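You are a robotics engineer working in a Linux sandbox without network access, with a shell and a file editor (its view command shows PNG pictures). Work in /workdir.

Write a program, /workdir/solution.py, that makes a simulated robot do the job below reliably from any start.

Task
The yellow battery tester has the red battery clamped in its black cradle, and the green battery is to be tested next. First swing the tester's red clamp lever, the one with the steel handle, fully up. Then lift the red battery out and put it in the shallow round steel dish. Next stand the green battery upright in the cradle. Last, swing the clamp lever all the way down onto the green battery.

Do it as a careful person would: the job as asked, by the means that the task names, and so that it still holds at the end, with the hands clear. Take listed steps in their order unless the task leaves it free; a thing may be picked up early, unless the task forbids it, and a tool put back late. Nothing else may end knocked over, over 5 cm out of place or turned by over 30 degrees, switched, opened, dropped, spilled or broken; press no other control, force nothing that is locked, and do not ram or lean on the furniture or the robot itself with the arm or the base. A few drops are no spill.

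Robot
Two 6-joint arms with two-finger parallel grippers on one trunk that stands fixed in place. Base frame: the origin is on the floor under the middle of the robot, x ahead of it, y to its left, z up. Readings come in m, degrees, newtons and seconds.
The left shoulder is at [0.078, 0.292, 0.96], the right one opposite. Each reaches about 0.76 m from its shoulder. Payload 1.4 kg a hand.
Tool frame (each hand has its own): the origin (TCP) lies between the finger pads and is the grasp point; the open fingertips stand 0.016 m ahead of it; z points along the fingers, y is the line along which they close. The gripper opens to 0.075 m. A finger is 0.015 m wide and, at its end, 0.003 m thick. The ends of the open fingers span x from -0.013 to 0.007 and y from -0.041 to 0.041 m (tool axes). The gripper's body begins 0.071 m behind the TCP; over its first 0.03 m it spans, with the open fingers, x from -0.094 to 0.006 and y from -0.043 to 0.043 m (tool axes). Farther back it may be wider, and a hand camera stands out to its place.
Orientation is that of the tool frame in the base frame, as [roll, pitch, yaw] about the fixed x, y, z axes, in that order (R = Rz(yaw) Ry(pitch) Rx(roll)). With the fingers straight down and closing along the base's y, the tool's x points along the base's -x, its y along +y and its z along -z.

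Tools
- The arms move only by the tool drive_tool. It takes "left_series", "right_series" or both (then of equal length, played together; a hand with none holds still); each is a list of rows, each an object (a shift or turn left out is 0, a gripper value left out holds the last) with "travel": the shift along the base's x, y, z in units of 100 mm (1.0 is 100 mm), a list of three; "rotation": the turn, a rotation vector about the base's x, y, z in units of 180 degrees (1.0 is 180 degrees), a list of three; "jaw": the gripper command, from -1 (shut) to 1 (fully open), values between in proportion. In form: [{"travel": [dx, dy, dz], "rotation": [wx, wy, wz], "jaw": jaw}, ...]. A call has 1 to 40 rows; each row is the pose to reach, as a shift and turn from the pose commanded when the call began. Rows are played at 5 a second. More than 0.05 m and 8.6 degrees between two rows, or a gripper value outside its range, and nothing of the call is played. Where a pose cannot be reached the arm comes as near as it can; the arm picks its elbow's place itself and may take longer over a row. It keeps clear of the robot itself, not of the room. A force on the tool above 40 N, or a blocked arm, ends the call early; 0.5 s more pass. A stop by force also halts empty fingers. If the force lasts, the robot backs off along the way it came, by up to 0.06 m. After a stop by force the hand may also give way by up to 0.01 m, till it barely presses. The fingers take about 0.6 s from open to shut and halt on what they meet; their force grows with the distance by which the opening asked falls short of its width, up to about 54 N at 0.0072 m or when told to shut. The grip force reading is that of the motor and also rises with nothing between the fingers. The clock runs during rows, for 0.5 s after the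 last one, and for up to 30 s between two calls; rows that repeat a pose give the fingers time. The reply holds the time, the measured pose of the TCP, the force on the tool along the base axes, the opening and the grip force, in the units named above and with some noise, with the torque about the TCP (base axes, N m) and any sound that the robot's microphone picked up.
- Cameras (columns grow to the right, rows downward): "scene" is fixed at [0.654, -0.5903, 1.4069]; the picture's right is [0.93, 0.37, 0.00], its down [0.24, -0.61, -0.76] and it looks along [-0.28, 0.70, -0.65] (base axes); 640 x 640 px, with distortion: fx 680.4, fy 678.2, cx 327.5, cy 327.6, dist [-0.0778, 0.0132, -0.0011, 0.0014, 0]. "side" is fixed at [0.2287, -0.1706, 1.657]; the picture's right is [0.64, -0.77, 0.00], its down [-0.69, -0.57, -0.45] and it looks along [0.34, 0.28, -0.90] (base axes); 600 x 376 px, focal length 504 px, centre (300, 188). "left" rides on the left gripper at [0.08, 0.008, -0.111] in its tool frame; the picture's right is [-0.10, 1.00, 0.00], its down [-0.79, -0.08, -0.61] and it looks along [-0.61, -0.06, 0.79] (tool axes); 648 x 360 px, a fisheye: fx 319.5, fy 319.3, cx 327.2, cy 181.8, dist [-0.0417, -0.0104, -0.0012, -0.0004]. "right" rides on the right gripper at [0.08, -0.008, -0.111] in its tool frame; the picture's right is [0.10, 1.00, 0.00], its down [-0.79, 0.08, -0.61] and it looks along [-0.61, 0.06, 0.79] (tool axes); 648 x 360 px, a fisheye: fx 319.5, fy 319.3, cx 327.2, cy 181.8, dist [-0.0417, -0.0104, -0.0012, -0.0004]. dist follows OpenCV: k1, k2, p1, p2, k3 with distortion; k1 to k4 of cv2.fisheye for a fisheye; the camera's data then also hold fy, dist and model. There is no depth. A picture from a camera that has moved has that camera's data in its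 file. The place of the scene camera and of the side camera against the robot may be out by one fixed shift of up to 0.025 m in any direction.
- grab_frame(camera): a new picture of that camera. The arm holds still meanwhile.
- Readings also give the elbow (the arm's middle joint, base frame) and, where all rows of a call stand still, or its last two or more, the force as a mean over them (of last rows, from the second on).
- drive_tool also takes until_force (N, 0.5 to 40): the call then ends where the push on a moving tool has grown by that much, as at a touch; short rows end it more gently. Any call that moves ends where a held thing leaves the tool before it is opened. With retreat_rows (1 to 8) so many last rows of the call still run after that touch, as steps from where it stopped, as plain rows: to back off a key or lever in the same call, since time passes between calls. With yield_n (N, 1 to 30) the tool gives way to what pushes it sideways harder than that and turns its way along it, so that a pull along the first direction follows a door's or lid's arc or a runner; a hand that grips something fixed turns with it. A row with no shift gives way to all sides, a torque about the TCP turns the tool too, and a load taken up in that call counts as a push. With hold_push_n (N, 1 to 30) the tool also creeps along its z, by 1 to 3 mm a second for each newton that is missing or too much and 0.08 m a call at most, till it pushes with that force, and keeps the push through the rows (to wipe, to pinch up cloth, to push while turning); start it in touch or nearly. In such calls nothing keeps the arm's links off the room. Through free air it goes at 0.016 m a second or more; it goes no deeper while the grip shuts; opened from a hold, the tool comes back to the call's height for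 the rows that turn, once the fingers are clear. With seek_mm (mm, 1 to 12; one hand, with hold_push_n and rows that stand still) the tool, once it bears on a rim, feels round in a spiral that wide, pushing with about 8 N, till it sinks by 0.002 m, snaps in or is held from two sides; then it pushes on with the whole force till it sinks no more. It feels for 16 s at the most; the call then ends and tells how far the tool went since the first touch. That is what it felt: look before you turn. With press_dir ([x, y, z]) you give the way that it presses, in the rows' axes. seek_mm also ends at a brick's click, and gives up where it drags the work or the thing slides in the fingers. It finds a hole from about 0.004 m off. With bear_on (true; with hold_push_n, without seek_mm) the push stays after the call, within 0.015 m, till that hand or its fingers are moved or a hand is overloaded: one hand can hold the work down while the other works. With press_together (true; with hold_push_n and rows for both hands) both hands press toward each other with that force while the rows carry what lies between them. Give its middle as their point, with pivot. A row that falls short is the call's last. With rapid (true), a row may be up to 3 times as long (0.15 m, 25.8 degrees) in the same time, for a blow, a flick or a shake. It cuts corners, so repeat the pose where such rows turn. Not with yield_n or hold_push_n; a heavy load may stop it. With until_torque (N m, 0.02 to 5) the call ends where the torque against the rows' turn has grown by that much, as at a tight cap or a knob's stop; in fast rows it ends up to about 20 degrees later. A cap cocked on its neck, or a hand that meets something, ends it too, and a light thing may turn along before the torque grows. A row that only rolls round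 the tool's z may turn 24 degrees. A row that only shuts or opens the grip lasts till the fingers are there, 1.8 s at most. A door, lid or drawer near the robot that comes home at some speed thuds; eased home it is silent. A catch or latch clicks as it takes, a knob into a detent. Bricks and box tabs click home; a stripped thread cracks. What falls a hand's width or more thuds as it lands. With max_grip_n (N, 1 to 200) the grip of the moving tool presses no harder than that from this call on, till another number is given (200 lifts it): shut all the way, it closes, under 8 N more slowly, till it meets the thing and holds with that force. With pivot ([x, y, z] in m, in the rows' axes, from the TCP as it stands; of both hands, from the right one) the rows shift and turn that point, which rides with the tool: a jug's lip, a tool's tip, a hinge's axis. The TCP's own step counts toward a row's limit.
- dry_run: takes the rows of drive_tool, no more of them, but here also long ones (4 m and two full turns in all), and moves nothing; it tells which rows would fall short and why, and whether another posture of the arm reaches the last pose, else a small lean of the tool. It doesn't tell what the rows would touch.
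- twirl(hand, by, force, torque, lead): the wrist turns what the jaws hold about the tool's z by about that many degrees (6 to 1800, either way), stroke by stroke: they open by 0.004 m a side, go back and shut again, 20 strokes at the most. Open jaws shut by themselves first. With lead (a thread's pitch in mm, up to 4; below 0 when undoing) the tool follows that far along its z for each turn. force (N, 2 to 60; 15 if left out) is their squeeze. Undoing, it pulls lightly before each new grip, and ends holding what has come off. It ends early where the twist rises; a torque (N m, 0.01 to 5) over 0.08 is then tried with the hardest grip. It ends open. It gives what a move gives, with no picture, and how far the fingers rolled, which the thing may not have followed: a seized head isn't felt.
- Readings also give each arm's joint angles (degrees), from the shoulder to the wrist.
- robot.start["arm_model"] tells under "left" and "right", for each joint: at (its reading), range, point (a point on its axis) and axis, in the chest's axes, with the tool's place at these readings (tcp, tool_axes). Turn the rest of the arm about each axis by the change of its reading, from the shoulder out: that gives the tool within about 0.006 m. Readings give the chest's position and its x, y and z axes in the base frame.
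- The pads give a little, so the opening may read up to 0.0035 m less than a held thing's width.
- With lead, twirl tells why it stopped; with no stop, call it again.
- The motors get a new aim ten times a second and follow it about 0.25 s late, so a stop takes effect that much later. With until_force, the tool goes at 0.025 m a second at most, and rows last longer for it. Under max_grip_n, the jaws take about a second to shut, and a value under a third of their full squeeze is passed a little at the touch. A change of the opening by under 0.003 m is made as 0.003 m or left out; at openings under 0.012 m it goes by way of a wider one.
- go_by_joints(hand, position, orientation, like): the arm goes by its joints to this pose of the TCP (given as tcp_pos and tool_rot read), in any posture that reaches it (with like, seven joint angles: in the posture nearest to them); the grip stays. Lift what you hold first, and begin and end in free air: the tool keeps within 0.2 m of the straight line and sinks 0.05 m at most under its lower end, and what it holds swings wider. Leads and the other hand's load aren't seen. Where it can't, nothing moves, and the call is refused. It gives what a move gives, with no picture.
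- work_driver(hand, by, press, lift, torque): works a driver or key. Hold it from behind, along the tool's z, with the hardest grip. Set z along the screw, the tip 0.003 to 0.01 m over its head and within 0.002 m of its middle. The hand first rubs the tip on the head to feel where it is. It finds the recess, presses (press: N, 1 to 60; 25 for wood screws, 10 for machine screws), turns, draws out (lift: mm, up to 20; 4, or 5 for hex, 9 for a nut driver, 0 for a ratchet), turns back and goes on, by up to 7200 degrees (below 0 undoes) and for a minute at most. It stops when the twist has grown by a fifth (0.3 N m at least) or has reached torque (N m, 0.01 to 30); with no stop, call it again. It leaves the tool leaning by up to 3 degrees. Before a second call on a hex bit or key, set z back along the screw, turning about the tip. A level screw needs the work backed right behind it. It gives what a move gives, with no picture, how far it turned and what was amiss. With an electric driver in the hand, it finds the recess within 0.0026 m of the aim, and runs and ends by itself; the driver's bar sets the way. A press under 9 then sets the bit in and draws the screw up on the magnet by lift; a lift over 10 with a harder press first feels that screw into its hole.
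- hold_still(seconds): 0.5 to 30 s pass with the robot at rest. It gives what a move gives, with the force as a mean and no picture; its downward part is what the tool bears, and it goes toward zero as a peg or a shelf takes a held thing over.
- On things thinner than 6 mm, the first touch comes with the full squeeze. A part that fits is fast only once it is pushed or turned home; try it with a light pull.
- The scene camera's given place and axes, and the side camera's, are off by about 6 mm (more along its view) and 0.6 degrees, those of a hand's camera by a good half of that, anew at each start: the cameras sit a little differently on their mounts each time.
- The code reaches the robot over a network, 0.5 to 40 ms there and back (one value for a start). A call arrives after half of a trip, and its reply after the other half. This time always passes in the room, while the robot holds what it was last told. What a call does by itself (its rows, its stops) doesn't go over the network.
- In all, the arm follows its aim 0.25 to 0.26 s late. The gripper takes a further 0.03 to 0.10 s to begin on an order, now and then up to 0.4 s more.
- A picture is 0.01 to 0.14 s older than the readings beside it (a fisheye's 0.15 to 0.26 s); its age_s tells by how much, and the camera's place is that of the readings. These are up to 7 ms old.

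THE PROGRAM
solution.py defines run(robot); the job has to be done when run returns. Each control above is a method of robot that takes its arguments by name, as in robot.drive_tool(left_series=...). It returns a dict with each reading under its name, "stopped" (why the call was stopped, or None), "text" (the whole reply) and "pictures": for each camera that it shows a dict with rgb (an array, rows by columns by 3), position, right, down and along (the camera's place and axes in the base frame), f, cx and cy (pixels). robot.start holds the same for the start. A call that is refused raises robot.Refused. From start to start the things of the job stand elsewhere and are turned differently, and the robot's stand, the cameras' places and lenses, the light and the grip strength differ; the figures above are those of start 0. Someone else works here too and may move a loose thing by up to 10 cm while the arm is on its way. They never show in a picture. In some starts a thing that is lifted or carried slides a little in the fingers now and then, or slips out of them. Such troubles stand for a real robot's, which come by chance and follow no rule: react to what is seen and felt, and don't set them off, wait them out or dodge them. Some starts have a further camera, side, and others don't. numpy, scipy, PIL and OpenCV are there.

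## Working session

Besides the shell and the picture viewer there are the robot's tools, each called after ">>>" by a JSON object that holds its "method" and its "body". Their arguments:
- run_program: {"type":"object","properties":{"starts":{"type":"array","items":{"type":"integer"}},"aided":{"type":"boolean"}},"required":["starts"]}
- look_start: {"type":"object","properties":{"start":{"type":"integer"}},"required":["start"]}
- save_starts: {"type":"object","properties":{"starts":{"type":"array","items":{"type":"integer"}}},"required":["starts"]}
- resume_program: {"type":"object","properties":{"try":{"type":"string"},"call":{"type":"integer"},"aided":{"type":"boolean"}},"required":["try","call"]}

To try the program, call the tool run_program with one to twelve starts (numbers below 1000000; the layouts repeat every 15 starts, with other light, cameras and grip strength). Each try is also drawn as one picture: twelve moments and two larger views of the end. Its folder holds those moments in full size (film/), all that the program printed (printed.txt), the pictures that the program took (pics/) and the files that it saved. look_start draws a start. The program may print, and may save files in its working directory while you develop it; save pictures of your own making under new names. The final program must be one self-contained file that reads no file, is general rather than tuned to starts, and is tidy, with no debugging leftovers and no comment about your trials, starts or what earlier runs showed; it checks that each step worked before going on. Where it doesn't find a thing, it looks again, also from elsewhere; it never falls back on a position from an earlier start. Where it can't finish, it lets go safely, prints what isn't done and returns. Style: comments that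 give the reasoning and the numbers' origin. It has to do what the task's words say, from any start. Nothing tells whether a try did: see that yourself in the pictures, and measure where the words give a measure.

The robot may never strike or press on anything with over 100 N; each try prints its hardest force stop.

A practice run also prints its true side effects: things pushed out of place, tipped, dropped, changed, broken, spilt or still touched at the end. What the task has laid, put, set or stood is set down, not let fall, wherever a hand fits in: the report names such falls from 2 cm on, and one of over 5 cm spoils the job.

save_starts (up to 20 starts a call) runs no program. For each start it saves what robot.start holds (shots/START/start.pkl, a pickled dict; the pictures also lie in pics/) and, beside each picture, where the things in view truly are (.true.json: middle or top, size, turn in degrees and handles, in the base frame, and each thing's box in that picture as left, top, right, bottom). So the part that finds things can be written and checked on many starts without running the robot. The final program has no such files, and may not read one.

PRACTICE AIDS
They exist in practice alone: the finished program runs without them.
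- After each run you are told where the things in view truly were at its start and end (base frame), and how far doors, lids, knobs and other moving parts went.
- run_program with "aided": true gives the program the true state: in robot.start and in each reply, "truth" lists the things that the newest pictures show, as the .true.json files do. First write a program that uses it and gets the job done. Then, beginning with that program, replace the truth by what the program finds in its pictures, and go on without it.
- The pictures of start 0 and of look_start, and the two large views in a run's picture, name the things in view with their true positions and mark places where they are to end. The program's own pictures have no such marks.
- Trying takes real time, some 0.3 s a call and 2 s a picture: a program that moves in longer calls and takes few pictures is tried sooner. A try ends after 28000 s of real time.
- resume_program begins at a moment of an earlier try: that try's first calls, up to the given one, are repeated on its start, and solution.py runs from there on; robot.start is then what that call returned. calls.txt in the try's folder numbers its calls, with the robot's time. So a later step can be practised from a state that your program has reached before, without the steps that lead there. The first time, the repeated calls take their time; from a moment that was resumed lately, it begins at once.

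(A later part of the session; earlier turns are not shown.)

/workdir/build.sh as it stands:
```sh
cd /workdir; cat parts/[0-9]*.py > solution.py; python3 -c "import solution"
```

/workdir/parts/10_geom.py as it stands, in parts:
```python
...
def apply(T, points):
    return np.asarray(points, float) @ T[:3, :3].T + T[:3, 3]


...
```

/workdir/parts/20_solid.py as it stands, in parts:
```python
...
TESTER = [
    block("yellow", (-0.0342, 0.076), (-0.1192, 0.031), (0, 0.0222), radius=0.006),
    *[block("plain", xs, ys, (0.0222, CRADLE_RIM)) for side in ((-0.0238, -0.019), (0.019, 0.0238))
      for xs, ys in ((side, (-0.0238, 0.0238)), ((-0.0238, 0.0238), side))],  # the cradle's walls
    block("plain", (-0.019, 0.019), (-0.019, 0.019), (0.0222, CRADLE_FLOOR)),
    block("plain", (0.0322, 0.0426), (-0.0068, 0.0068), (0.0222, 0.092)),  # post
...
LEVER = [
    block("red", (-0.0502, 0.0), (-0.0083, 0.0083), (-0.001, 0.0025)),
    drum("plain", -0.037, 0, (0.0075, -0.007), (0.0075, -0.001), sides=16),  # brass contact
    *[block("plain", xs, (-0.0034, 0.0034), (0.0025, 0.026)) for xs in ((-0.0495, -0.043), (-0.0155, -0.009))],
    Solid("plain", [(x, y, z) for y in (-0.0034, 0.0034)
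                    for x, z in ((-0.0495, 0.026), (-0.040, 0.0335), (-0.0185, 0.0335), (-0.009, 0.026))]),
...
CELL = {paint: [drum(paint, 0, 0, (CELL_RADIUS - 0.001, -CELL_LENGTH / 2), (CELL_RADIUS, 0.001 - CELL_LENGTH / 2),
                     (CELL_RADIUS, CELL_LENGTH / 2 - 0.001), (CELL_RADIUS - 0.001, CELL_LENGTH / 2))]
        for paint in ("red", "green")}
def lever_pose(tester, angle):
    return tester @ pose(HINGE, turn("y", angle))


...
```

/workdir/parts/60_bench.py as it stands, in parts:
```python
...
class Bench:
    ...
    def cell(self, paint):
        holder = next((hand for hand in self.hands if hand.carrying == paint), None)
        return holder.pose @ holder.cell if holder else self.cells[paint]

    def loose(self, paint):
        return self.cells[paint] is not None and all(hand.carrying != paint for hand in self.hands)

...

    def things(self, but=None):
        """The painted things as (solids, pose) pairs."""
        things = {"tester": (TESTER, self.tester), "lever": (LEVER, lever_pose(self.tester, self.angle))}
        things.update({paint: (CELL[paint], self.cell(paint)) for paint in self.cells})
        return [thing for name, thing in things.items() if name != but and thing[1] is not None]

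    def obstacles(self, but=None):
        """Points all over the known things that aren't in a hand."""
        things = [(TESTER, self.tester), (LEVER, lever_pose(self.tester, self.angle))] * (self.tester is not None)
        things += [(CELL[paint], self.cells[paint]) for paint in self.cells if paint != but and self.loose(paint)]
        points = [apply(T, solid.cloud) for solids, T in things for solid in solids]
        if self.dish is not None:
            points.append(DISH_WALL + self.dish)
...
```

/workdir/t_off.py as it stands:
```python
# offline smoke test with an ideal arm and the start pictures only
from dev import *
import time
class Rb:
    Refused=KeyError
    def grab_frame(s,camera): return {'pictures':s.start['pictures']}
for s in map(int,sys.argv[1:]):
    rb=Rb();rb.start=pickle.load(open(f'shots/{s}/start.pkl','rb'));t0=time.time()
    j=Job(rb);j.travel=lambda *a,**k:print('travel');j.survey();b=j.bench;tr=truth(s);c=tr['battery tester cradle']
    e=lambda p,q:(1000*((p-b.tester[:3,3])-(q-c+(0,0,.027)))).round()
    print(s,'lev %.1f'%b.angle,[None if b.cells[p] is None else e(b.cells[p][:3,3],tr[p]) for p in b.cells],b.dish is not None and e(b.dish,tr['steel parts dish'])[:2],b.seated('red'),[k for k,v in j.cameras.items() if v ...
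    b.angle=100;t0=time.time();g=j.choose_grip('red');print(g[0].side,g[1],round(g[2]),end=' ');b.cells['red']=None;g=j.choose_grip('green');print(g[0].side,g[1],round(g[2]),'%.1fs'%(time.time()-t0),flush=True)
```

```bash
cd /workdir; sed -n '421,$p' parts/70_job.py
```

```text
        hand.go(target(), step=0.004, within=0.003)
        if not 1.6 * CELL_RADIUS < hand.grip() < 2.3 * CELL_RADIUS:
            raise Trouble(f"the fingers shut to {hand.opening * 1000:.0f} mm, which isn't a battery's width")
        hand.cell, hand.carrying = inv(hand.pose) @ bench.cells[paint], paint
        hand.cell[1, 3] = 0  # the jaws centre it
        lifted = shifted(hand.pose, 0.026 * UP)
        hand.move(hand.pose, push=CELL_WEIGHT * UP)
        hand.go(lifted, step=0.005, within=0.004)
        self.check_grip(hand)
        return hand

    def lower(self, hand, rest, beyond):
        """Lowers the battery in small steps till it is borne; returns how far above `rest` that was.

        The force reading is too coarse for this, but the soft arm simply stays behind its command:
        10 mm of that is about the battery's weight.
        """
        short = 0.0
        while short < 0.01 and hand.position[2] > rest[2, 3] - beyond:
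            height = hand.position[2] - 0.004
            hand.move(shifted(rest, (height - rest[2, 3]) * UP), step=0.004, touching=True)
            missed = hand.position[2] - height
            short = short + missed if missed > 0.0025 else 0.0
        return hand.position[2] - rest[2, 3]

    def let_stand(self, hand):
        paint = hand.carrying
        self.bench.cells[paint] = self.bench.cell(paint)
        hand.release()
        hand.move(backed(hand.pose, 0.05), step=0.01)

    def plan_rest(self, hand):
        ease, rest = self.best_rest(hand, hand.cell, self.goal(hand.carrying), True, self.bench.obstacles())
        if ease < 0:
            raise Trouble(f"the {hand.side} hand can't reach the {hand.carrying} battery's place")
        return rest

    def put_in_dish(self, hand):
        bench = self.bench
        rest = self.plan_rest(hand)
        self.travel(hand, shifted(rest, (DISH_HEIGHT + 0.012) * UP))
        self.check_grip(hand)
        find_dish(self.fixed_view("scene"), bench.things()); find_dish(self.hand_view(hand), bench.things())
        rest = self.plan_rest(hand)
        hand.go(shifted(rest, 0.015 * UP), step=0.008, within=0.005)
        self.lower(hand, rest, 0.015)
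        self.let_stand(hand)

    def put_in_cradle(self, hand):
        bench, hover = self.bench, CRADLE_RIM - CRADLE_FLOOR + 0.008
        rest = self.plan_rest(hand)
        yaw = bearing(rest[:3, 1]) - 90
        self.travel(hand, shifted(rest, (hover + 0.01) * UP))
        for _ in range(4):
            self.check_grip(hand, True)
            rest = rest_pose(hand.cell, self.goal("green"), yaw, True)
            foot = apply(bench.cell("green"), -CELL_LENGTH / 2 * UP)
            if apart(foot, self.goal("green")) < 0.002 and hand.position[2] < rest[2, 3] + hover + 0.004:
                break
            hand.go(shifted(rest, hover * UP), step=0.004, within=0.002)
        if self.lower(hand, rest, 0.008) > 0.007:
            raise Trouble("the green battery stopped on the cradle's rim")
        self.let_stand(hand)

    def bring(self, paint):
        bench = self.bench
        if bench.cell(paint) is None or (paint == "red" and bench.dish is None):
            raise Trouble(f"the {paint} battery or its place isn't to be seen")
        hand = next((hand for hand in self.hands if hand.carrying == paint), None) or self.pick(paint)
        (self.put_in_dish if paint == "red" else self.put_in_cradle)(hand)

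    # ------------------------------------------------------------ the whole

    def to_do(self):
        """The steps that the last survey shows to be left, in their order."""
        bench, steps = self.bench, []
        if not bench.seated("green") and bench.angle < LEVER_UP - 5:
            steps.append(("swing the lever up", self.raise_lever))
        if not bench.in_dish("red"):
            steps.append(("put the red battery in the dish", lambda: self.bring("red")))
        if not bench.seated("green"):
            steps.append(("stand the green battery in the cradle", lambda: self.bring("green")))
        if not bench.seated("green") or bench.angle > LEVER_SHUT + 2.5:
            steps.append(("swing the lever down", self.lower_lever))
        return steps

    def work(self):
        for _ in range(10):
            try:
                self.withdraw()
                self.survey()
                steps = self.to_do()
                if not steps:
                    print("Done.")
                    return
                print("Step:", steps[0][0])
                steps[0][1]()
            except (Trouble, self.robot.Refused) as trouble:
                print("Trouble:", trouble)


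def grip_pose(cell, tilt, yaw):
    """A standing battery is held 13 mm above its middle: it hangs steady, and the fingertips clear the cradle."""
    return pose(cell[:3, 3] + 0.013 * UP, aim(tilt, yaw))


def run(robot):
    Job(robot).work()
```

```bash
cd /workdir; python - <<'E'
import re
p='parts/60_bench.py';s=open(p).read()
s=s.replace('''    def things(self, but=None):
        """The painted things as (solids, pose) pairs."""
        things = {"tester": (TESTER, self.tester), "lever": (LEVER, lever_pose(self.tester, self.angle))}
        things.update({paint: (CELL[paint], self.cell(paint)) for paint in self.cells})
        return [thing for name, thing in things.items() if name != but and thing[1] is not None]

    def obstacles(self, but=None):
        """Points all over the known things that aren't in a hand."""
        things = [(TESTER, self.tester), (LEVER, lever_pose(self.tester, self.angle))] * (self.tester is not None)
        things += [(CELL[paint], self.cells[paint]) for paint in self.cells if paint != but and self.loose(paint)]
        points = [apply(T, solid.cloud) for solids, T in things for solid in solids]
''','''    def things(self, *but):
        """The painted things, other than those named, as (solids, pose) pairs."""
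        if self.tester is None:
            return []
        things = {"tester": (TESTER, self.tester), "lever": (LEVER, lever_pose(self.tester, self.angle))}
        things.update({paint: (CELL[paint], self.cell(paint)) for paint in self.cells})
        return [thing for name, thing in things.items() if name not in but and thing[1] is not None]

    def obstacles(self, *but):
        """Points all over the known things that aren't in a hand."""
        things = self.things(*but, *(hand.carrying for hand in self.hands))
        points = [apply(T, solid.cloud) for solids, T in things for solid in solids]
''')
open(p,'w').write(s)
E
sh build.sh; timeout 500 python t_off.py 0 1 2
```

```text
0 lev 0.2 [array([-0., -0., -1.]), array([-0.,  2., -1.])] [ 0. -3.] True ['scene', 'side'] 3.7s left 45 -8 left 45 -13 1.0s
1 lev 0.9 [array([ 1., -0., -1.]), array([-1., -1., -1.])] [ 4. -3.] True ['scene', 'side'] 3.3s left 45 10 left 45 42 0.7s
2 lev 0.9 [array([-1.,  0., -1.]), array([-1.,  0., -1.])] [1. 0.] True ['scene', 'side'] 3.2s right 38 -17 left 45 -25 1.1s
```

>>> {"method": "run_program", "body": {"starts": [0,1,2,6,9,13], "aided": true}}

```text
start 0: the program ran to its end; ended at 783 s after 562 calls; force stops 0; side effects: cell tester is still touched; picture: runs/010_start0/film.png
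truly, at the start (base frame, m): battery tester contact arm middle [0.609, 0.074, 0.884], turned to 1.2 degrees (shut 0.0, open 100.0); torch battery middle [0.6, 0.074, 0.837], turned -90.0 degrees; steel parts dish middle [0.511, -0.183, 0.793], turned -167.0 degrees; torch battery middle [0.601, 0.168, 0.81], turned -99.0 degrees; battery tester cradle top [0.6, 0.074, 0.807], turned -90.0 degrees; battery tester test button middle [0.587, -0.01, 0.811], slid to -0.0 (shut 0.0, open 0.005); battery tester middle [0.621, 0.03, 0.826], turned -90.0 degrees
truly, at the end (base frame, m): battery tester contact arm middle [0.653, 0.085, 0.893], turned to 20.6 degrees (shut 0.0, open 100.0); torch battery middle [0.508, -0.19, 0.814], turned -137.0 degrees; steel parts dish middle [0.511, -0.183, 0.793], turned -167.0 degrees; torch battery middle [0.642, 0.087, 0.837], turned -103.0 degrees; battery tester cradle top [0.64, 0.089, 0.807], turned -109.0 degrees; battery tester test button middle [0.602, 0.014, 0.811], slid to -0.0 (shut 0.0, open 0.005); battery tester middle [0.646, 0.041, 0.826], turned -109.0 degrees; new spark plug middle [0.71, 0.238, 0.829], turned -90.0 degrees; dry ball bearing middle [0.65, -0.207, 0.787], turned -90.0 degrees; cylinder head middle [0.71, 0.283, 0.799], turned -90.0 degrees; old spark plug middle [0.71, 0.328, 0.829], turned -90.0 degrees; bearing packer lid middle [0.746, -0.312, 0.827], turned to -0.0 degrees (shut 0.0, open 100.0); combination spanner middle [0.61, 0.395, 0.783], turned -90.0 degrees; socket middle [0.73, 0.41, 0.797], turned -90.0 degrees; brake disc middle [0.98, 0.19, 0.786], turned -90.0 degrees; bearing packer middle [0.77, -0.357, 0.809], turned -90.0 degrees
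truly, parts that move: battery tester contact arm turns from 0 (shut) to 100 (open) degrees: 1.2 at the start, 1.1 to 97.5 on the way, 20.6 at the end; battery tester test button slides from 0 (shut) to 5 (open) mm: -0 at the start, -0 to -0 on the way, -0 at the end; bearing packer lid turns from 0 (shut) to 100 (open) degrees: -0 at the start, -0 to -0 on the way, -0 at the end; bearing packer lever turns from 0 (shut) to 14 (open) degrees: -0 at the start, -0 to -0 on the way, -0 at the end
4 Step: swing the lever up
133 Step: swing the lever up
230 Trouble: the fingers shut to 17 mm, which isn't the lever's width
238 Step: swing the lever up
358 Step: put the red battery in the dish
393 Step: stand the green battery in the cradle
424 Step: swing the lever down
477 Trouble: the left arm didn't finish a move (out of reach)
486 Step: swing the lever down
501 Trouble: the left arm can't reach there
511 Step: swing the lever down
528 Trouble: the left arm can't reach there
537 Step: swing the lever down
562 Trouble: the left arm can't reach there
562 Trouble: the left arm can't reach there

start 1: the program ran to its end; ended at 294 s after 196 calls; force stops 0; side effects: none; picture: runs/010_start1/film.png
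truly, at the start (base frame, m): battery tester contact arm middle [0.509, 0.143, 0.884], turned to 1.2 degrees (shut 0.0, open 100.0); torch battery middle [0.499, 0.143, 0.837], turned -90.0 degrees; steel parts dish middle [0.368, -0.18, 0.793], turned 6.0 degrees; torch battery middle [0.356, 0.291, 0.81], turned 57.0 degrees; battery tester cradle top [0.5, 0.143, 0.807], turned -90.0 degrees; dry ball bearing middle [0.55, -0.138, 0.787], turned -90.0 degrees; bearing packer lever middle [0.648, -0.343, 0.876], turned to -0.0 degrees (shut 0.0, open 14.0); bearing packer lid middle [0.646, -0.243, 0.827], turned to -0.0 degrees (shut 0.0, open 100.0); sanding block middle [0.54, -0.53, 0.797], turned -90.0 degrees; bearing packer middle [0.67, -0.288, 0.809], turned -90.0 degrees; battery tester test button middle [0.487, 0.059, 0.811], slid to -0.0 (shut 0.0, open 0.005); battery tester middle [0.521, 0.099, 0.826], turned -90.0 degrees; polishing pad middle [0.65, -0.53, 0.794]; new spark plug middle [0.61, 0.307, 0.829], turned -90.0 degrees; combination spanner middle [0.51, 0.464, 0.783], turned -90.0 degrees; old spark plug middle [0.61, 0.397, 0.829], turned -90.0 degrees
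truly, at the end (base frame, m): battery tester contact arm middle [0.513, 0.143, 0.884], turned to 1.2 degrees (shut 0.0, open 100.0); torch battery middle [0.375, -0.182, 0.814], turned -147.0 degrees; steel parts dish middle [0.368, -0.18, 0.793], turned 6.0 degrees; torch battery middle [0.506, 0.142, 0.837], turned 104.0 degrees; battery tester cradle top [0.504, 0.144, 0.807], turned -92.0 degrees; combination spanner middle [0.51, 0.464, 0.783], turned -90.0 degrees; sanding block middle [0.54, -0.53, 0.797], turned -90.0 degrees; old spark plug middle [0.61, 0.397, 0.829], turned -90.0 degrees; bearing packer lever middle [0.648, -0.343, 0.876], turned to -0.0 degrees (shut 0.0, open 14.0); new spark plug middle [0.61, 0.307, 0.829], turned -90.0 degrees; cylinder head middle [0.61, 0.352, 0.799], turned -90.0 degrees
truly, parts that move: battery tester contact arm turns from 0 (shut) to 100 (open) degrees: 1.2 at the start, 0.8 to 100 on the way, 1.2 at the end; bearing packer lever turns from 0 (shut) to 14 (open) degrees: -0 at the start, -0 to -0 on the way, -0 at the end; bearing packer lid turns from 0 (shut) to 100 (open) degrees: -0 at the start, -0 to -0 on the way, -0 at the end; battery tester test button slides from 0 (shut) to 5 (open) mm: -0 at the start, -0 to -0 on the way, -0 at the end
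4 Step: swing the lever up
66 Step: put the red battery in the dish
93 Step: stand the green battery in the cradle
95 Trouble: the green battery isn't where it was
97 Step: stand the green battery in the cradle
133 Step: swing the lever down
196 Done.

start 2: the program ran to its end; ended at 362 s after 262 calls; force stops 0; side effects: none; picture: runs/010_start2/film.png
truly, at the start (base frame, m): battery tester contact arm middle [0.559, -0.039, 0.884], turned to 1.2 degrees (shut 0.0, open 100.0); torch battery middle [0.549, -0.039, 0.837], turned -90.0 degrees; steel parts dish middle [0.46, -0.26, 0.793], turned -90.0 degrees; torch battery middle [0.55, 0.08, 0.81], turned -90.0 degrees; battery tester cradle top [0.549, -0.039, 0.807], turned -90.0 degrees; battery tester test button middle [0.537, -0.123, 0.811], slid to -0.0 (shut 0.0, open 0.005); battery tester middle [0.57, -0.083, 0.826], turned -90.0 degrees; dry ball bearing middle [0.6, -0.32, 0.787], turned -90.0 degrees; combination spanner middle [0.56, 0.282, 0.783], turned -90.0 degrees
truly, at the end (base frame, m): battery tester contact arm middle [0.527, -0.035, 0.884], turned to 1.2 degrees (shut 0.0, open 100.0); torch battery middle [0.467, -0.263, 0.814], turned -84.0 degrees; steel parts dish middle [0.46, -0.261, 0.793], turned -90.0 degrees; torch battery middle [0.521, -0.036, 0.838], turned -81.0 degrees; battery tester cradle top [0.517, -0.035, 0.807], turned -86.0 degrees; dry ball bearing middle [0.6, -0.32, 0.787], turned -90.0 degrees; battery tester test button middle [0.511, -0.12, 0.811], slid to -0.0 (shut 0.0, open 0.005); combination spanner middle [0.56, 0.282, 0.783], turned -90.0 degrees
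truly, parts that move: battery tester contact arm turns from 0 (shut) to 100 (open) degrees: 1.2 at the start, 1.2 to 99.8 on the way, 1.2 at the end; battery tester test button slides from 0 (shut) to 5 (open) mm: -0 at the start, -0 to -0 on the way, -0 at the end; bearing packer lid turns from 0 (shut) to 100 (open) degrees: -0 at the start, -0 to -0 on the way, -0 at the end; bearing packer lever turns from 0 (shut) to 14 (open) degrees: -0 at the start, -0 to -0 on the way, -0 at the end
4 Step: swing the lever up
74 Step: put the red battery in the dish
105 Step: stand the green battery in the cradle
140 Step: swing the lever down
262 Done.

start 6: the program ran to its end; ended at 312 s after 201 calls; force stops 0; side effects: none; picture: runs/010_start6/film.png
truly, at the start (base frame, m): battery tester contact arm middle [0.459, 0.118, 0.884], turned to 1.1 degrees (shut 0.0, open 100.0); torch battery middle [0.449, 0.118, 0.837], turned -90.0 degrees; steel parts dish middle [0.287, -0.153, 0.793], turned 179.0 degrees; torch battery middle [0.376, 0.11, 0.81], turned 9.0 degrees; battery tester cradle top [0.45, 0.118, 0.807], turned -90.0 degrees; dry ball bearing middle [0.5, -0.163, 0.787], turned -90.0 degrees; bearing packer lid middle [0.596, -0.268, 0.827], turned to -0.0 degrees (shut 0.0, open 100.0); bearing packer lever middle [0.598, -0.368, 0.876], turned to -0.0 degrees (shut 0.0, open 14.0); bearing packer middle [0.62, -0.313, 0.809], turned -90.0 degrees; battery tester test button middle [0.437, 0.034, 0.811], slid to -0.0 (shut 0.0, open 0.005); battery tester middle [0.47, 0.074, 0.826], turned -90.0 degrees; sanding block middle [0.49, -0.58, 0.797], turned -90.0 degrees; new spark plug middle [0.56, 0.282, 0.829],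 turned -90.0 degrees; polishing pad middle [0.6, -0.58, 0.794]; cylinder head middle [0.56, 0.327, 0.799], turned -90.0 degrees; old spark plug middle [0.56, 0.372, 0.829], turned -90.0 degrees
truly, at the end (base frame, m): battery tester contact arm middle [0.441, 0.126, 0.884], turned to 1.2 degrees (shut 0.0, open 100.0); torch battery middle [0.28, -0.143, 0.814], turned -158.0 degrees; steel parts dish middle [0.287, -0.153, 0.793], turned 179.0 degrees; torch battery middle [0.434, 0.127, 0.837], turned -66.0 degrees; battery tester cradle top [0.432, 0.126, 0.807], turned -87.0 degrees; combination spanner middle [0.46, 0.439, 0.783], turned -90.0 degrees; sanding block middle [0.49, -0.58, 0.797], turned -90.0 degrees; old spark plug middle [0.56, 0.372, 0.829], turned -90.0 degrees; bearing packer lever middle [0.598, -0.368, 0.876], turned to -0.0 degrees (shut 0.0, open 14.0); new spark plug middle [0.56, 0.282, 0.829], turned -90.0 degrees; cylinder head middle [0.56, 0.327, 0.799], turned -90.0 degrees; socket middle [0.58, 0.46, 0.797], turned -90.0 degrees; bearing packer lid middle [0.596, -0.268, 0.827], turned to -0.0 degrees (shut 0.0, open 100.0); dry ball bearing middle [0.5, -0.163, 0.787], turned -90.0 degrees
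truly, parts that move: battery tester contact arm turns from 0 (shut) to 100 (open) degrees: 1.1 at the start, 0.9 to 100 on the way, 1.2 at the end; bearing packer lid turns from 0 (shut) to 100 (open) degrees: -0 at the start, -0 to -0 on the way, -0 at the end; bearing packer lever turns from 0 (shut) to 14 (open) degrees: -0 at the start, -0 to -0 on the way, -0 at the end; battery tester test button slides from 0 (shut) to 5 (open) mm: -0 at the start, -0 to -0 on the way, -0 at the end
4 Step: swing the lever up
6 Trouble: the left camera doesn't see the tester where it was
8 Step: swing the lever up
66 Step: put the red battery in the dish
74 Trouble: the left camera doesn't see the tester where it was
77 Step: put the red battery in the dish
106 Step: stand the green battery in the cradle
138 Step: swing the lever down
201 Done.

start 9: the program ran to its end; ended at 407 s after 283 calls; force stops 0; side effects: none; picture: runs/010_start9/film.png
truly, at the start (base frame, m): battery tester contact arm middle [0.559, 0.161, 0.884], turned to 1.2 degrees (shut 0.0, open 100.0); torch battery middle [0.549, 0.161, 0.837], turned -90.0 degrees; steel parts dish middle [0.46, -0.06, 0.793], turned -90.0 degrees; torch battery middle [0.55, 0.28, 0.81], turned -90.0 degrees; battery tester cradle top [0.549, 0.161, 0.807], turned -90.0 degrees; sanding block middle [0.59, -0.48, 0.797], turned -90.0 degrees; dry ball bearing middle [0.6, -0.12, 0.787], turned -90.0 degrees; bearing packer lever middle [0.698, -0.325, 0.876], turned to -0.0 degrees (shut 0.0, open 14.0); bearing packer lid middle [0.696, -0.225, 0.827], turned to -0.0 degrees (shut 0.0, open 100.0); bearing packer middle [0.72, -0.27, 0.809], turned -90.0 degrees; polishing pad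 middle [0.7, -0.48, 0.794]; battery tester test button middle [0.537, 0.077, 0.811], slid to -0.0 (shut 0.0, open 0.005); battery tester middle [0.57, 0.117, 0.826], turned -90.0 degrees; scouring pad middle [0.65, -0.59, 0.795]
truly, at the end (base frame, m): battery tester contact arm middle [0.526, 0.172, 0.884], turned to 1.3 degrees (shut 0.0, open 100.0); torch battery middle [0.46, -0.062, 0.814], turned -133.0 degrees; steel parts dish middle [0.46, -0.06, 0.793], turned -90.0 degrees; torch battery middle [0.52, 0.171, 0.837], turned -86.0 degrees; battery tester cradle top [0.517, 0.171, 0.807], turned -87.0 degrees; combination spanner middle [0.56, 0.482, 0.783], turned -90.0 degrees; sanding block middle [0.59, -0.48, 0.797], turned -90.0 degrees; old spark plug middle [0.66, 0.415, 0.829], turned -90.0 degrees
truly, parts that move: battery tester contact arm turns from 0 (shut) to 100 (open) degrees: 1.2 at the start, 1.1 to 100 on the way, 1.3 at the end; bearing packer lever turns from 0 (shut) to 14 (open) degrees: -0 at the start, -0 to -0 on the way, -0 at the end; bearing packer lid turns from 0 (shut) to 100 (open) degrees: -0 at the start, -0 to -0 on the way, -0 at the end; battery tester test button slides from 0 (shut) to 5 (open) mm: -0 at the start, -0 to -0 on the way, -0 at the end
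4 Step: swing the lever up
63 Step: put the red battery in the dish
91 Step: stand the green battery in the cradle
123 Step: swing the lever down
158 Trouble: the left camera doesn't see the tester where it was
163 Step: swing the lever down
283 Done.

start 13: the program ran to its end; ended at 408 s after 299 calls; force stops 0; side effects: none; picture: runs/010_start13/film.png
truly, at the start (base frame, m): battery tester contact arm middle [0.609, 0.111, 0.884], turned to 1.2 degrees (shut 0.0, open 100.0); torch battery middle [0.599, 0.111, 0.837], turned -90.0 degrees; steel parts dish middle [0.51, -0.11, 0.793], turned -90.0 degrees; torch battery middle [0.6, 0.23, 0.81], turned -90.0 degrees; battery tester cradle top [0.599, 0.111, 0.807], turned -90.0 degrees; battery tester test button middle [0.587, 0.027, 0.811], slid to -0.0 (shut 0.0, open 0.005); battery tester middle [0.62, 0.067, 0.826], turned -90.0 degrees
truly, at the end (base frame, m): battery tester contact arm middle [0.574, 0.112, 0.884], turned to 1.2 degrees (shut 0.0, open 100.0); torch battery middle [0.513, -0.118, 0.814], turned -113.0 degrees; steel parts dish middle [0.509, -0.111, 0.793], turned -90.0 degrees; torch battery middle [0.568, 0.111, 0.837], turned -83.0 degrees; battery tester cradle top [0.565, 0.112, 0.807], turned -86.0 degrees
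truly, parts that move: battery tester contact arm turns from 0 (shut) to 100 (open) degrees: 1.2 at the start, 1.1 to 99.5 on the way, 1.2 at the end; battery tester test button slides from 0 (shut) to 5 (open) mm: -0 at the start, -0 to -0 on the way, -0 at the end; bearing packer lid turns from 0 (shut) to 100 (open) degrees: -0 at the start, -0 to -0 on the way, -0 at the end; bearing packer lever turns from 0 (shut) to 14 (open) degrees: -0 at the start, -0 to -0 on the way, -0 at the end
4 Step: swing the lever up
114 Step: put the red battery in the dish
144 Step: stand the green battery in the cradle
175 Step: swing the lever down
299 Done.
```

```bash
cd /workdir; cut -c1-170 runs/010_start13/log.txt | sed -e 's/ B\[.*//' | grep -v 'find_cells' | sed -n 1,175p
```

```text
 > withdraw []
   1 t3 l move [ 251.2  420.4 1028.8] err [ 1.2  0.4 -1.2] [-0.3  0.4 -0.1] F [-2. -2. -2.] My 0.06 op 74.9 str 
   2 t7 r move [ 250.2 -420.3 1029.4] err [ 0.2 -0.3 -0.6] [0.3 0.2 0.1] F [-2.  3. -2.] My 0.07 op 74.9 str 
     4 scene loc tester sh 0.98 n 246 d [ 0.  -0.1  0.1] [-0.  -0.1 -0. ]  LEV 1.2
     4 side loc tester sh 0.94 n 105 d [3.8 5.5 1.3] [-0.  -0.   0.1]  LEV 1.2
     4 lever scene [0.76, 0.94]  LEV 1.2
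     4 scene loc red sh 0.95 n 39 d [-0.3  0.3  0.3] [ 0.  -0.2 -0. ] 
     4 scene loc green sh 0.00 n 0 d [0. 0. 0.] [0. 0. 0.] 
     4 dish scene [ -89.8 -224.8    0. ] 0.65
SURVEY 4 tester [611.3 117.2 780. ] -0.4 lev 0.8 {'red': (array([-0.3,  0.3, 56.4]), 0), 'green': (array([  0.2, 118.8,  29.1]), 0)} dish [ -89.8 -224.8    0. ] cpu 4
## Step: swing the lever up
 > face_lever []
   5 t14 l move [-90.9  -1.1 192.4] err [ 1.3 -1.1  2.8] [-0.3 -0.6  0.1] F [-6.  3. -2.] My -0.01 op 74.9 str 
     6 left loc tester sh 0.63 n 134 d [ -3.9 -17.5   4. ] [-2.  -1.2 -1.4]  LEV 1.2
   7 t15 l move [-74.3   0.8 154.1] err [ 0.7  0.8 -0.9] [-0.1  0.3 -0.1] F [ 1. -2.  2.] My 0.05 op 74.9 str 
     8 left loc tester sh 0.91 n 250 d [-0.   2.   1.7] [ 0.2 -0.   0.5]  LEV 1.2
 > hold_tester []
   9 t20 r move [ -39.7 -151.5  165.8] err [ 0.5 -1.2  1.1] [ 0.1 -0.3 -0. ] F [-7. -3. -1.] My -0.05 op 74.9 str 
     10 right loc tester sh 0.91 n 212 d [-8.8  5.9  9.1] [ 2.8  1.1 -2.6]  LEV 1.2
   11 t21 r move [ -26.6 -134.1  121.9] err [-1.4  1.2 -1.6] [-0.3 -0.2  0.1] F [2. 0. 2.] My 0.06 op 74.9 str 
     12 right loc tester sh 0.98 n 247 d [-0.   0.6  0. ] [ 0.   0.1 -0.2]  LEV 1.2
   13 t23 r move [   0.5 -110.    70.6] err [0.8 0.2 2.5] [ 0.2 -0.1 -0.1] F [-6. -4.  0.] My 0.00 op 0.0 str 
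     14 right loc tester sh 0.98 n 304 d [-1.   1.   1.7] [0. 0. 0.]  LEV 1.2
   15 t25 r move [  -0.  -109.7   43.1] err [ 0.2  0.5 -1. ] [-0.2  0.1 -0.1] F [-0.  0.  1.] My 0.04 op 0.0 str 
     16 right loc tester sh 0.89 n 249 d [ 0.1  0.7 -0.1] [ 0.  -0.2 -0. ]  LEV 1.2
   17 t26 r move [   0.9 -109.6   39.3] err [1.2 0.6 3.2] [ 0.2 -0.3  0.1] F [2. 1. 3.] My 0.09 op 0.0 str [ 0.   0.2  0.2 -0.   0.   0. ]
   18 t29 r move [  -0.6 -110.7   34.9] err [-0.3 -0.5 -3.2] [-0.1 -0.2  0. ] F [ 1.  0. 10.] My -0.05 op 0.0 str [ 0.   3.9  2.4  7.1  1.1 -0.1]
 > work_catch [1]
 > pinch_lever [np.float64(59.23855701615178), 200]
   19 t31 l move [-41.8   0.9 131.1] err [-0.9  0.9 -2.4] [ 0.1  0.6 -0.2] F [ 5. -4.  1.] My 0.05 op 36.1 str 
     20 left loc tester sh 0.78 n 94 d [-2.2 -0.8  4.2] [ 0.4 -0.2  0.8]  LEV 1.2
   21 t33 l move [-19.2   0.9 128.2] err [1.9 0.8 6.6] [-0.2 -0.8  0.1] F [-5.  2.  1.] My 0.04 op 36.1 str 
   22 t34 l move [-23.7  -0.3 120.5] err [-2.6 -0.3 -1.1] [ 0.1  0.3 -0. ] F [-0.  0.  2.] My -0.02 op 36.1 str 
   23 t35 l move [-21.2  -0.3 121. ] err [-0.1 -0.3 -0.6] [-0.  -0.1 -0.2] F [-2.  0.  1.] My 0.06 op 36.1 str 
     24 left loc tester sh 0.82 n 90 d [1.4 1.9 1.9] [ 0.3  0.1 -0.1]  LEV 1.2
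   25 t37 l move [-12.5   0.5 114.4] err [-1.7  0.5 -1.1] [-0.1 -0.1  0.1] F [-5.  1.  1.] My 0.00 op 36.1 str 
   26 t38 l move [-11.2  -0.3 115. ] err [-0.4 -0.3 -0.5] [-0.1 -0.1  0.1] F [-5.  2.  1.] My -0.03 op 36.1 str 
   27 grip 7.2 F 56.0
   28 t40 l move [ -9.7   1.1 114.8] err [-1.5 -0.1 -3.9] [-0.1 -0.2  0.4] F [-6.  2. -1.] My -0.49 op 7.2 str [-0.2  0.  -1.   1.2 -0.5  0. ]
   29 t41 l move [ -9.4   1.  115.4] err [-3.4 -0.2 -7. ] [0.  1.4 0.1] F [-6.  2. -4.] My -0.47 op 7.2 str [-0.2  0.  -1.   1.2 -0.5  0. ]
   30 t43 l move [ -8.8   0.9 116.1] err [ -6.3  -0.2 -10.9] [-0.1  2.3  0. ] F [-2.  0. -4.] My -0.35 op 7.2 str [-0.2  0.  -1.   0.8 -0.5 -0.1]
 > leave_lever []
   31 t44 l move [ -8.7   0.8 115.8] err [ 0.1 -0.1 -0.3] [-0. -0. -0.] F [ 3. -1. -1.] My -0.17 op 7.2 str 
   33 t46 l move [-35.8   2.3 137. ] err [-4.6  1.9 -5.5] [0.2 0.8 0.1] F [ 9. -2.  1.] My 0.09 op 33.1 str 
 > face_lever []
   34 t48 l move [-76.4   0.  151.7] err [-1.4  0.  -3.3] [-0.2  0.1  0. ] F [ 4. -2. -0.] My -0.07 op 74.5 str 
     35 left loc tester sh 0.92 n 222 d [ 0.1 -4.9 -5.5] [-0.7  0.3 -0.7]  LEV 1.2
     36 lever scene None  LEV 1.2
     37 lever right None  LEV 1.2
     38 left loc tester sh 0.91 n 242 d [ 0.3  0.3 -0. ] [-0.  -0.   0.1]  LEV 1.2
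     38 lever left [1.39, 0.82]  LEV 1.2
     40 lever right None  LEV 1.2
     40 lever left [1.35, 0.82]  LEV 1.2
 > work_catch [1]
 > pinch_lever [np.float64(58.61492321426364), 200]
   41 t53 l move [-41.3  -2.4 135.1] err [-0.9 -2.4  0.8] [-0.4 -0.2 -0.1] F [0. 1. 1.] My 0.03 op 35.7 str 
     42 left loc tester sh 0.73 n 59 d [-1.4  0.9  3.4] [ 0.1 -0.3  0.4]  LEV 1.2
   43 t55 l move [-20.6  -2.  123.2] err [ 0.2 -2.   0.9] [-0.5 -0.2 -0.3] F [-5.  2.  1.] My 0.04 op 35.7 str 
   44 t56 l move [-20.7  -0.3 121.7] err [ 0.1 -0.3 -0.6] [ 0.1 -0.1  0.2] F [-3.  2.  0.] My -0.03 op 35.7 str 
     45 left loc tester sh 0.81 n 81 d [0.8 3.1 0.7] [0.4 0.2 0.2]  LEV 1.2
   46 t57 l move [-11.5  -0.3 115. ] err [-1.  -0.3 -1. ] [-0.1 -0.2  0.1] F [-6.  1.  1.] My -0.03 op 35.7 str 
   47 grip 7.2 F 56.4
   48 t60 l move [-10.7   0.3 115.7] err [-1.7 -0.2 -3.9] [-0.  -0.3  0.6] F [-5.  2. -2.] My -0.44 op 7.2 str [-0.3  0.  -1.1  1.3 -0.8  0. ]
   49 t61 l move [-10.5   0.6 116.1] err [-3.7  0.1 -7.2] [-0.1  1.3  0. ] F [-5.  2. -3.] My -0.41 op 7.2 str [-0.3  0.  -1.4  1.3 -0.8  0. ]
   50 t63 l move [ -9.2   0.5 118.4] err [-5.9  0.1 -9.5] [-0.4  2.1 -0.1] F [ 4. -3. -1.] My 0.01 op 7.2 str [-0.3  0.  -1.7  1.3 -0.4  0. ]
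 > leave_lever []
   51 t64 l move [ -9.7  -0.8 117.7] err [-0.5 -1.3 -0.7] [-0.  -0.3 -0. ] F [ 6. -3.  1.] My -0.01 op 7.2 str 
   53 t67 l move [-35.1  -1.  139.1] err [-4.3 -0.2 -5.9] [-0.1  0.4  0.1] F [ 5. -1.  0.] My -0.02 op 33.1 str 
 > face_lever []
   54 t68 l move [-80.9   0.6 146.1] err [-5.9  0.7 -8.9] [ 0.5  1.1 -0.1] F [ 8. -4.  1.] My -0.01 op 74.9 str 
   55 t69 l move [-77.5   0.6 150.7] err [-2.5  0.6 -4.3] [ 0.2  0.6 -0.1] F [-4.  1. -1.] My -0.05 op 74.9 str 
     56 left loc tester sh 0.95 n 238 d [ 1.2 -3.2 -4.7] [-0.6  0.1 -0.4]  LEV 1.2
     57 lever scene None  LEV 1.2
     58 lever right None  LEV 1.2
     59 left loc tester sh 0.92 n 245 d [-0.1  0.1 -0.1] [ 0.  0. -0.]  LEV 1.2
     59 lever left [1.17, 0.89]  LEV 1.2
     61 lever right None  LEV 1.2
     61 lever left [1.0, 0.89]  LEV 1.2
 > work_catch [1]
 > pinch_lever [np.float64(58.83387047788542), 200]
   62 t74 l move [-41.8  -1.5 133.2] err [-1.2 -1.5 -0.8] [-0.2 -0.6 -0. ] F [0. 0. 2.] My 0.02 op 35.7 str 
     63 left loc tester sh 0.78 n 73 d [-1.1 -1.3  2.8] [-0.3 -0.5  0.2]  LEV 1.2
   64 t76 l move [-22.6  -1.2 121.1] err [-1.6 -1.1 -1. ] [ 0.1 -0.2 -0.2] F [-5.  1. -0.] My 0.02 op 35.7 str 
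   65 t77 l move [-22.3  -0.9 120.7] err [-1.3 -0.8 -1.4] [-0.3 -0.1  0.1] F [-1.  0.  0.] My 0.01 op 35.7 str 
   66 t78 l move [-21.8  -0.9 120.2] err [-0.8 -0.8 -1.9] [-0.1 -0.1  0.1] F [-4.  1. -0.] My -0.08 op 35.7 str 
   67 t79 l move [-20.4   0.7 122.2] err [0.6 0.7 0.1] [-0.1  0.  -0.2] F [ 1. -0. -2.] My -0.03 op 35.7 str 
     68 left loc tester sh 0.82 n 86 d [0.4 3.6 3.1] [0.6 0.3 0.2]  LEV 1.2
   69 t81 l move [-10.1   0.8 114.2] err [ 0.6  0.8 -1.6] [-0.  -0.4  0.2] F [-6.  2.  0.] My -0.07 op 35.7 str 
   70 t82 l move [-10.6  -2.  116.2] err [ 0.1 -2.   0.4] [-0.  -0.3 -0.2] F [-0. -0. -3.] My -0.06 op 35.7 str 
   71 t82 l move [-10.1  -0.4 116.4] err [ 0.6 -0.4  0.6] [-0.1 -0.3  0.1] F [ 4. -2. -3.] My -0.06 op 35.7 str 
   72 grip 7.2 F 56.0
   73 t85 l move [ -9.1   0.1 116.5] err [-1.2  0.3 -3.6] [0.1 0.1 0.5] F [-5.  2.  1.] My -0.31 op 7.2 str [-0.1  0.  -0.5  0.4 -0.5  0. ]
   74 t86 l move [ -6.6   0.3 120.3] err [-1.2  0.4 -3.7] [-0.4  0.4  0.1] F [-4.  1. -2.] My -0.10 op 7.2 str [-0.1  0.  -1.   0.7 -0.5  0. ]
   75 t88 l move [ -3.6   0.1 123.5] err [-1.2  0.3 -4.4] [-0.4  0.4  0.2] F [-4.  2. -3.] My -0.07 op 7.2 str [-0.1  0.  -1.7  1.1 -0.5  0. ]
 > leave_lever []
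   76 t89 l move [ -3.7  -0.4 123.2] err [-0.1 -0.5 -0.3] [ 0.1  0.  -0. ] F [ 3. -2.  1.] My 0.05 op 7.2 str 
   78 t91 l move [-32.8  -1.3 141.3] err [-5.2 -1.1 -7.3] [ 0.1  1.  -0. ] F [ 6. -1.  0.] My -0.03 op 33.1 str 
 > face_lever []
   79 t92 l move [-78.   -0.6 152.6] err [-3.  -0.6 -2.4] [0.2 0.4 0.1] F [-0.  1. -2.] My -0.04 op 74.9 str 
     80 left loc tester sh 0.93 n 224 d [-0.3 -5.1 -4.8] [-0.6 -0.1 -0. ]  LEV 14.2
     81 lever scene None  LEV 14.1
     82 lever right None  LEV 14.1
     83 left loc tester sh 0.92 n 245 d [-0.1  0.4 -0.3] [0.1 0.1 0. ]  LEV 14.1
     83 lever left [13.44, 0.89]  LEV 14.1
     85 lever right None  LEV 14.1
     85 lever left [13.29, 0.88]  LEV 14.1
 > swing [104.0]
 > pinch_lever [55, 4]
   86 t97 l move [-43.9  -0.8 125. ] err [-3.7 -0.8 -2.5] [-0.1  0.1  0. ] F [-3.  2.  2.] My 0.08 op 36.1 str 
   87 t98 l move [-41.8   0.5 125.8] err [-1.6  0.5 -1.7] [ 0.   0.3 -0.2] F [-4.  2. -0.] My -0.07 op 36.1 str 
     88 left loc tester sh 0.80 n 124 d [0.3 3.4 3.6] [ 0.2 -0.1  0.6]  LEV 14.1
   89 t100 l move [-21.   -2.  115.2] err [ 0.3 -2.   1. ] [-0.1 -0.6 -0.1] F [-5.  2.  1.] My 0.02 op 36.1 str 
   90 t101 l move [-22.1  -1.  114. ] err [-0.8 -1.  -0.2] [-0.1 -0.1  0.1] F [-3.  1.  0.] My -0.05 op 36.1 str 
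     91 left loc tester sh 0.84 n 133 d [-0.4  0.9 -0.3] [ 0.  -0.   0.2]  LEV 14.0
   92 t103 l move [-10.5  -0.3 107.5] err [ 0.9 -0.3  0.2] [-0.2 -0.4  0.1] F [-5.  1.  0.] My 0.02 op 36.1 str 
   93 grip 17.9 F 6.7
   94 t108 l move [-10.1   0.9 111.5] err [-3.7  0.9 -7.5] [-0.   0.8 -0.1] F [-3.  0. -2.] My -0.12 op 17.9 str [ 0.   0.  -1.   0.3  0.  -0.2]
   95 t112 l move [ -6.8   0.9 118.4] err [ -8.6   1.  -10.3] [0.7 2.4 0. ] F [-8.  3. -0.] My -0.04 op 17.9 str [-0.2  0.  -1.4 -0.5  0.  -0.6]
   96 t115 l move [  7.9   1.2 132. ] err [-4.6  1.2 -3.6] [ 0.9  1.5 -0.6] F [-8.  3. -1.] My 0.04 op 17.9 str [-0.2  0.1 -1.4 -1.   0.  -0.6]
   97 t118 l move [ 24.8   1.3 139.6] err [0.1 1.3 0.6] [ 0.2  0.2 -0.3] F [-8.  3. -1.] My -0.03 op 17.9 str [-0.2  0.1 -1.4 -1.   0.  -0.6]
   98 t120 l move [ 32.5   1.5 140.3] err [-0.7  1.5  1. ] [ 0.3  0.3 -0.2] F [-8.  2. -1.] My 0.02 op 17.9 str [-0.2  0.2 -1.4 -1.   0.  -0.6]
   99 t122 l move [ 41.8   1.2 139.9] err [0.3 1.2 2.1] [ 0.3 -0.2 -0.1] F [-8.  3. -2.] My -0.05 op 17.9 str [-0.2  0.4 -1.4 -1.  -0.1 -0.6]
 > leave_lever []
   100 t123 l move [ 41.8   1.  139.9] err [-0.  -0.2 -0. ] [-0.1  0.  -0.1] F [ 2. -2.  2.] My 0.16 op 17.9 str 
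   102 t126 l move [  8.   1. 150.] err [-5.   0.2 -9.6] [ 0.1  1.3 -0.4] F [10. -4. -0.] My 0.03 op 43.7 str 
 > face_lever []
   103 t127 l move [-77.1  -1.  154.9] err [-2.1 -1.  -0.1] [-0.3  0.1  0.1] F [-0.  0. -2.] My -0.05 op 74.9 str 
     104 left loc tester sh 0.92 n 221 d [ 0.9 -5.7 -3. ] [-0.5  0.2 -1.1]  LEV 99.3
     105 lever scene None  LEV 99.3
     106 lever right None  LEV 99.3
     107 left loc tester sh 0.93 n 249 d [-0.2  0.2 -0.2] [0.1 0.  0.1]  LEV 99.3
     107 lever left [99.61, 0.97]  LEV 99.3
     109 lever right None  LEV 99.3
     109 lever left [99.06, 0.96]  LEV 99.3
 > withdraw []
   110 t134 r move [   0.6 -109.7   39.2] err [1.2 1.  4.3] [ 0.3 -0.3 -0. ] F [-4. -2.  0.] My -0.08 op 0.0 str 
   111 t136 r move [ -20.1 -128.5   76.4] err [-0.5  1.4 -2.9] [-0.1  0.4 -0.3] F [6. 3. 0.] My 0.06 op 0.0 str 
   112 t140 l move [-367.7  299.3  249.5] err [-4.3 -1.  -0.5] [-0.5  0.4 -0. ] F [-1. -2. -2.] My 0.00 op 74.9 str 
   113 t146 r move [-356.9 -540.1  248.1] err [ 0.7 -0.4 -1.9] [0.4 0.6 0.1] F [-1.  2. -2.] My -0.01 op 0.0 str 
     114 scene loc tester sh 0.97 n 244 d [ 1.2  0.9 -0. ] [-0.   0.  -0.5]  LEV 99.4
     114 lever scene [98.38, 0.97]  LEV 99.4
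     114 scene loc red sh 0.96 n 51 d [-0.4  0.1  0.1] [-0.  -0.2 -0. ] 
     114 scene loc green sh 0.00 n 0 d [0. 0. 0.] [0. 0. 0.] 
     114 scene loc green sh 0.97 n 59 d [ 0.  -0.1  0.1] [ 0.2 -0.  -0. ] 
     114 dish scene [ -88.9 -226.5    0. ] 0.65
SURVEY 114 tester [612.5 118.1 780. ] -0.9 lev 98.4 {'red': (array([-0.4,  0.1, 56.2]), 0), 'green': (array([ -2. , 117.9,  29.1]), 1)} dish [ -88.9 -226.5    0. ] cpu 25
## Step: put the red battery in the dish
 > pick ['red']
 grip chosen left (38, np.float64(-18.225834543009892))
   115 t152 l move [-38.1   9.5 110.6] err [-2.5 -1.6 -5.9] [-0.3  0.5  0.3] F [-1.  0.  2.] My 0.04 op 74.9 str 
     116 left loc tester sh 0.90 n 277 d [ 0.6 -0.4  0.1] [ 0.4 -1.   0. ]  LEV 99.4
     116 left loc red sh 0.91 n 107 d [-0.6  0.1  0.8] [ 0.1  0.1 -0. ] 
   117 t154 l move [-17.    2.9  92.6] err [ 1.6 -2.9 -1. ] [-0.1 -0.4  0.1] F [-0.  2. -0.] My 0.10 op 64.6 str 
   118 t154 l move [-22.6   6.4  86. ] err [-3.9  0.7 -7.6] [ 0.4  0.8 -0.1] F [ 5. -2. -1.] My -0.02 op 64.6 str 
   119 t156 l move [-19.6   5.3  91.2] err [-0.9 -0.5 -2.4] [-0.3  0.4  0.2] F [-1.  1. -2.] My -0.03 op 64.6 str 
     120 left loc tester sh 0.92 n 300 d [0.6 2.3 1.9] [ 0.  -0.   0.5]  LEV 99.4
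     120 left loc red sh 0.83 n 114 d [ 0.6 -0.2 -0.1] [ 0.3  0.8 -0. ] 
   121 t157 l move [ 0.5 -1.3 70.3] err [ 0.9 -1.4  0.5] [-0.2 -0.5 -0.1] F [-6.  2.  0.] My 0.05 op 64.6 str 
     122 left loc tester sh 0.93 n 338 d [-0.2  1.2 -0.8] [0.1 0.  0.1]  LEV 99.4
     122 left loc red sh 0.78 n 126 d [-0.4  0.   0.3] [ 0.4  1.1 -0. ] 
   123 t159 l move [ 0.1 -1.8 71.6] err [ 0.9 -1.8  1.5] [-0.2 -0.4 -0.2] F [ 1. -1.  0.] My 0.01 op 64.6 str 
   124 grip 32.7 F 55.4
   125 t161 l move [ 0.4 -1.3 71.6] err [ 0.2 -0.   0.4] [-0.1 -0.1 -0.1] F [-1.  0. -0.] My -0.01 op 32.7 str [ 0.  -0.5 -0.3 -0.9 -0.   0. ]
   126 t163 l move [-2.6 -1.7 93.4] err [-2.8 -0.4 -3.8] [-0.1  0.2  0.1] F [ 0.  0. -4.] My -0.05 op 32.7 str [ 0.  -0.5 -0.3 -0.9 -0.   0. ]
   127 t164 l move [-1.5 -0.1 94.8] err [-1.6  1.2 -2.4] [ 0.1  0.2 -0. ] F [-5.  2. -3.] My -0.04 op 32.7 str [ 0.  -0.5 -0.3 -0.9 -0.   0. ]
     128 left loc tester sh 0.96 n 279 d [-0.8 -0.4  0.4] [-0.1 -0.1  0.1]  LEV 99.4
     128 left loc red sh 0.82 n 103 d [ 2.7 -0.8 -2. ] [0.5 2.7 0. ] 
     held [ 8.8  0.1 13.5] axis [-0.682, 0.002, -0.731] foot [-1.6  0.7 49.4] lean 5.0
 > put_in_dish []
   129 t170 l move [ -94.2 -226.    81.1] err [-3.  -1.2 -6.8] [-0.1  0.4  0. ] F [ 1. -1. -0.] My 0.02 op 32.7 str [ 0.  -0.5 -0.3 -0.9 -0.   0. ]
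     130 left loc tester sh 0.82 n 71 d [-1.2 -6.3  3. ] [ 0.4 -0.3 -0. ]  LEV 99.4
     130 left loc red sh 0.73 n 103 d [0.1 0.3 0.6] [-0.3  1.1 -0. ] 
     held [ 8.4  0.3 13. ] axis [-0.69, 0.019, -0.724] foot [ -91.3 -221.2   36. ] lean 2.0
     131 dish scene [ -88.9 -228.     0. ] 0.51
     132 dish left [ -87.4 -226.5    0. ] 0.42
```

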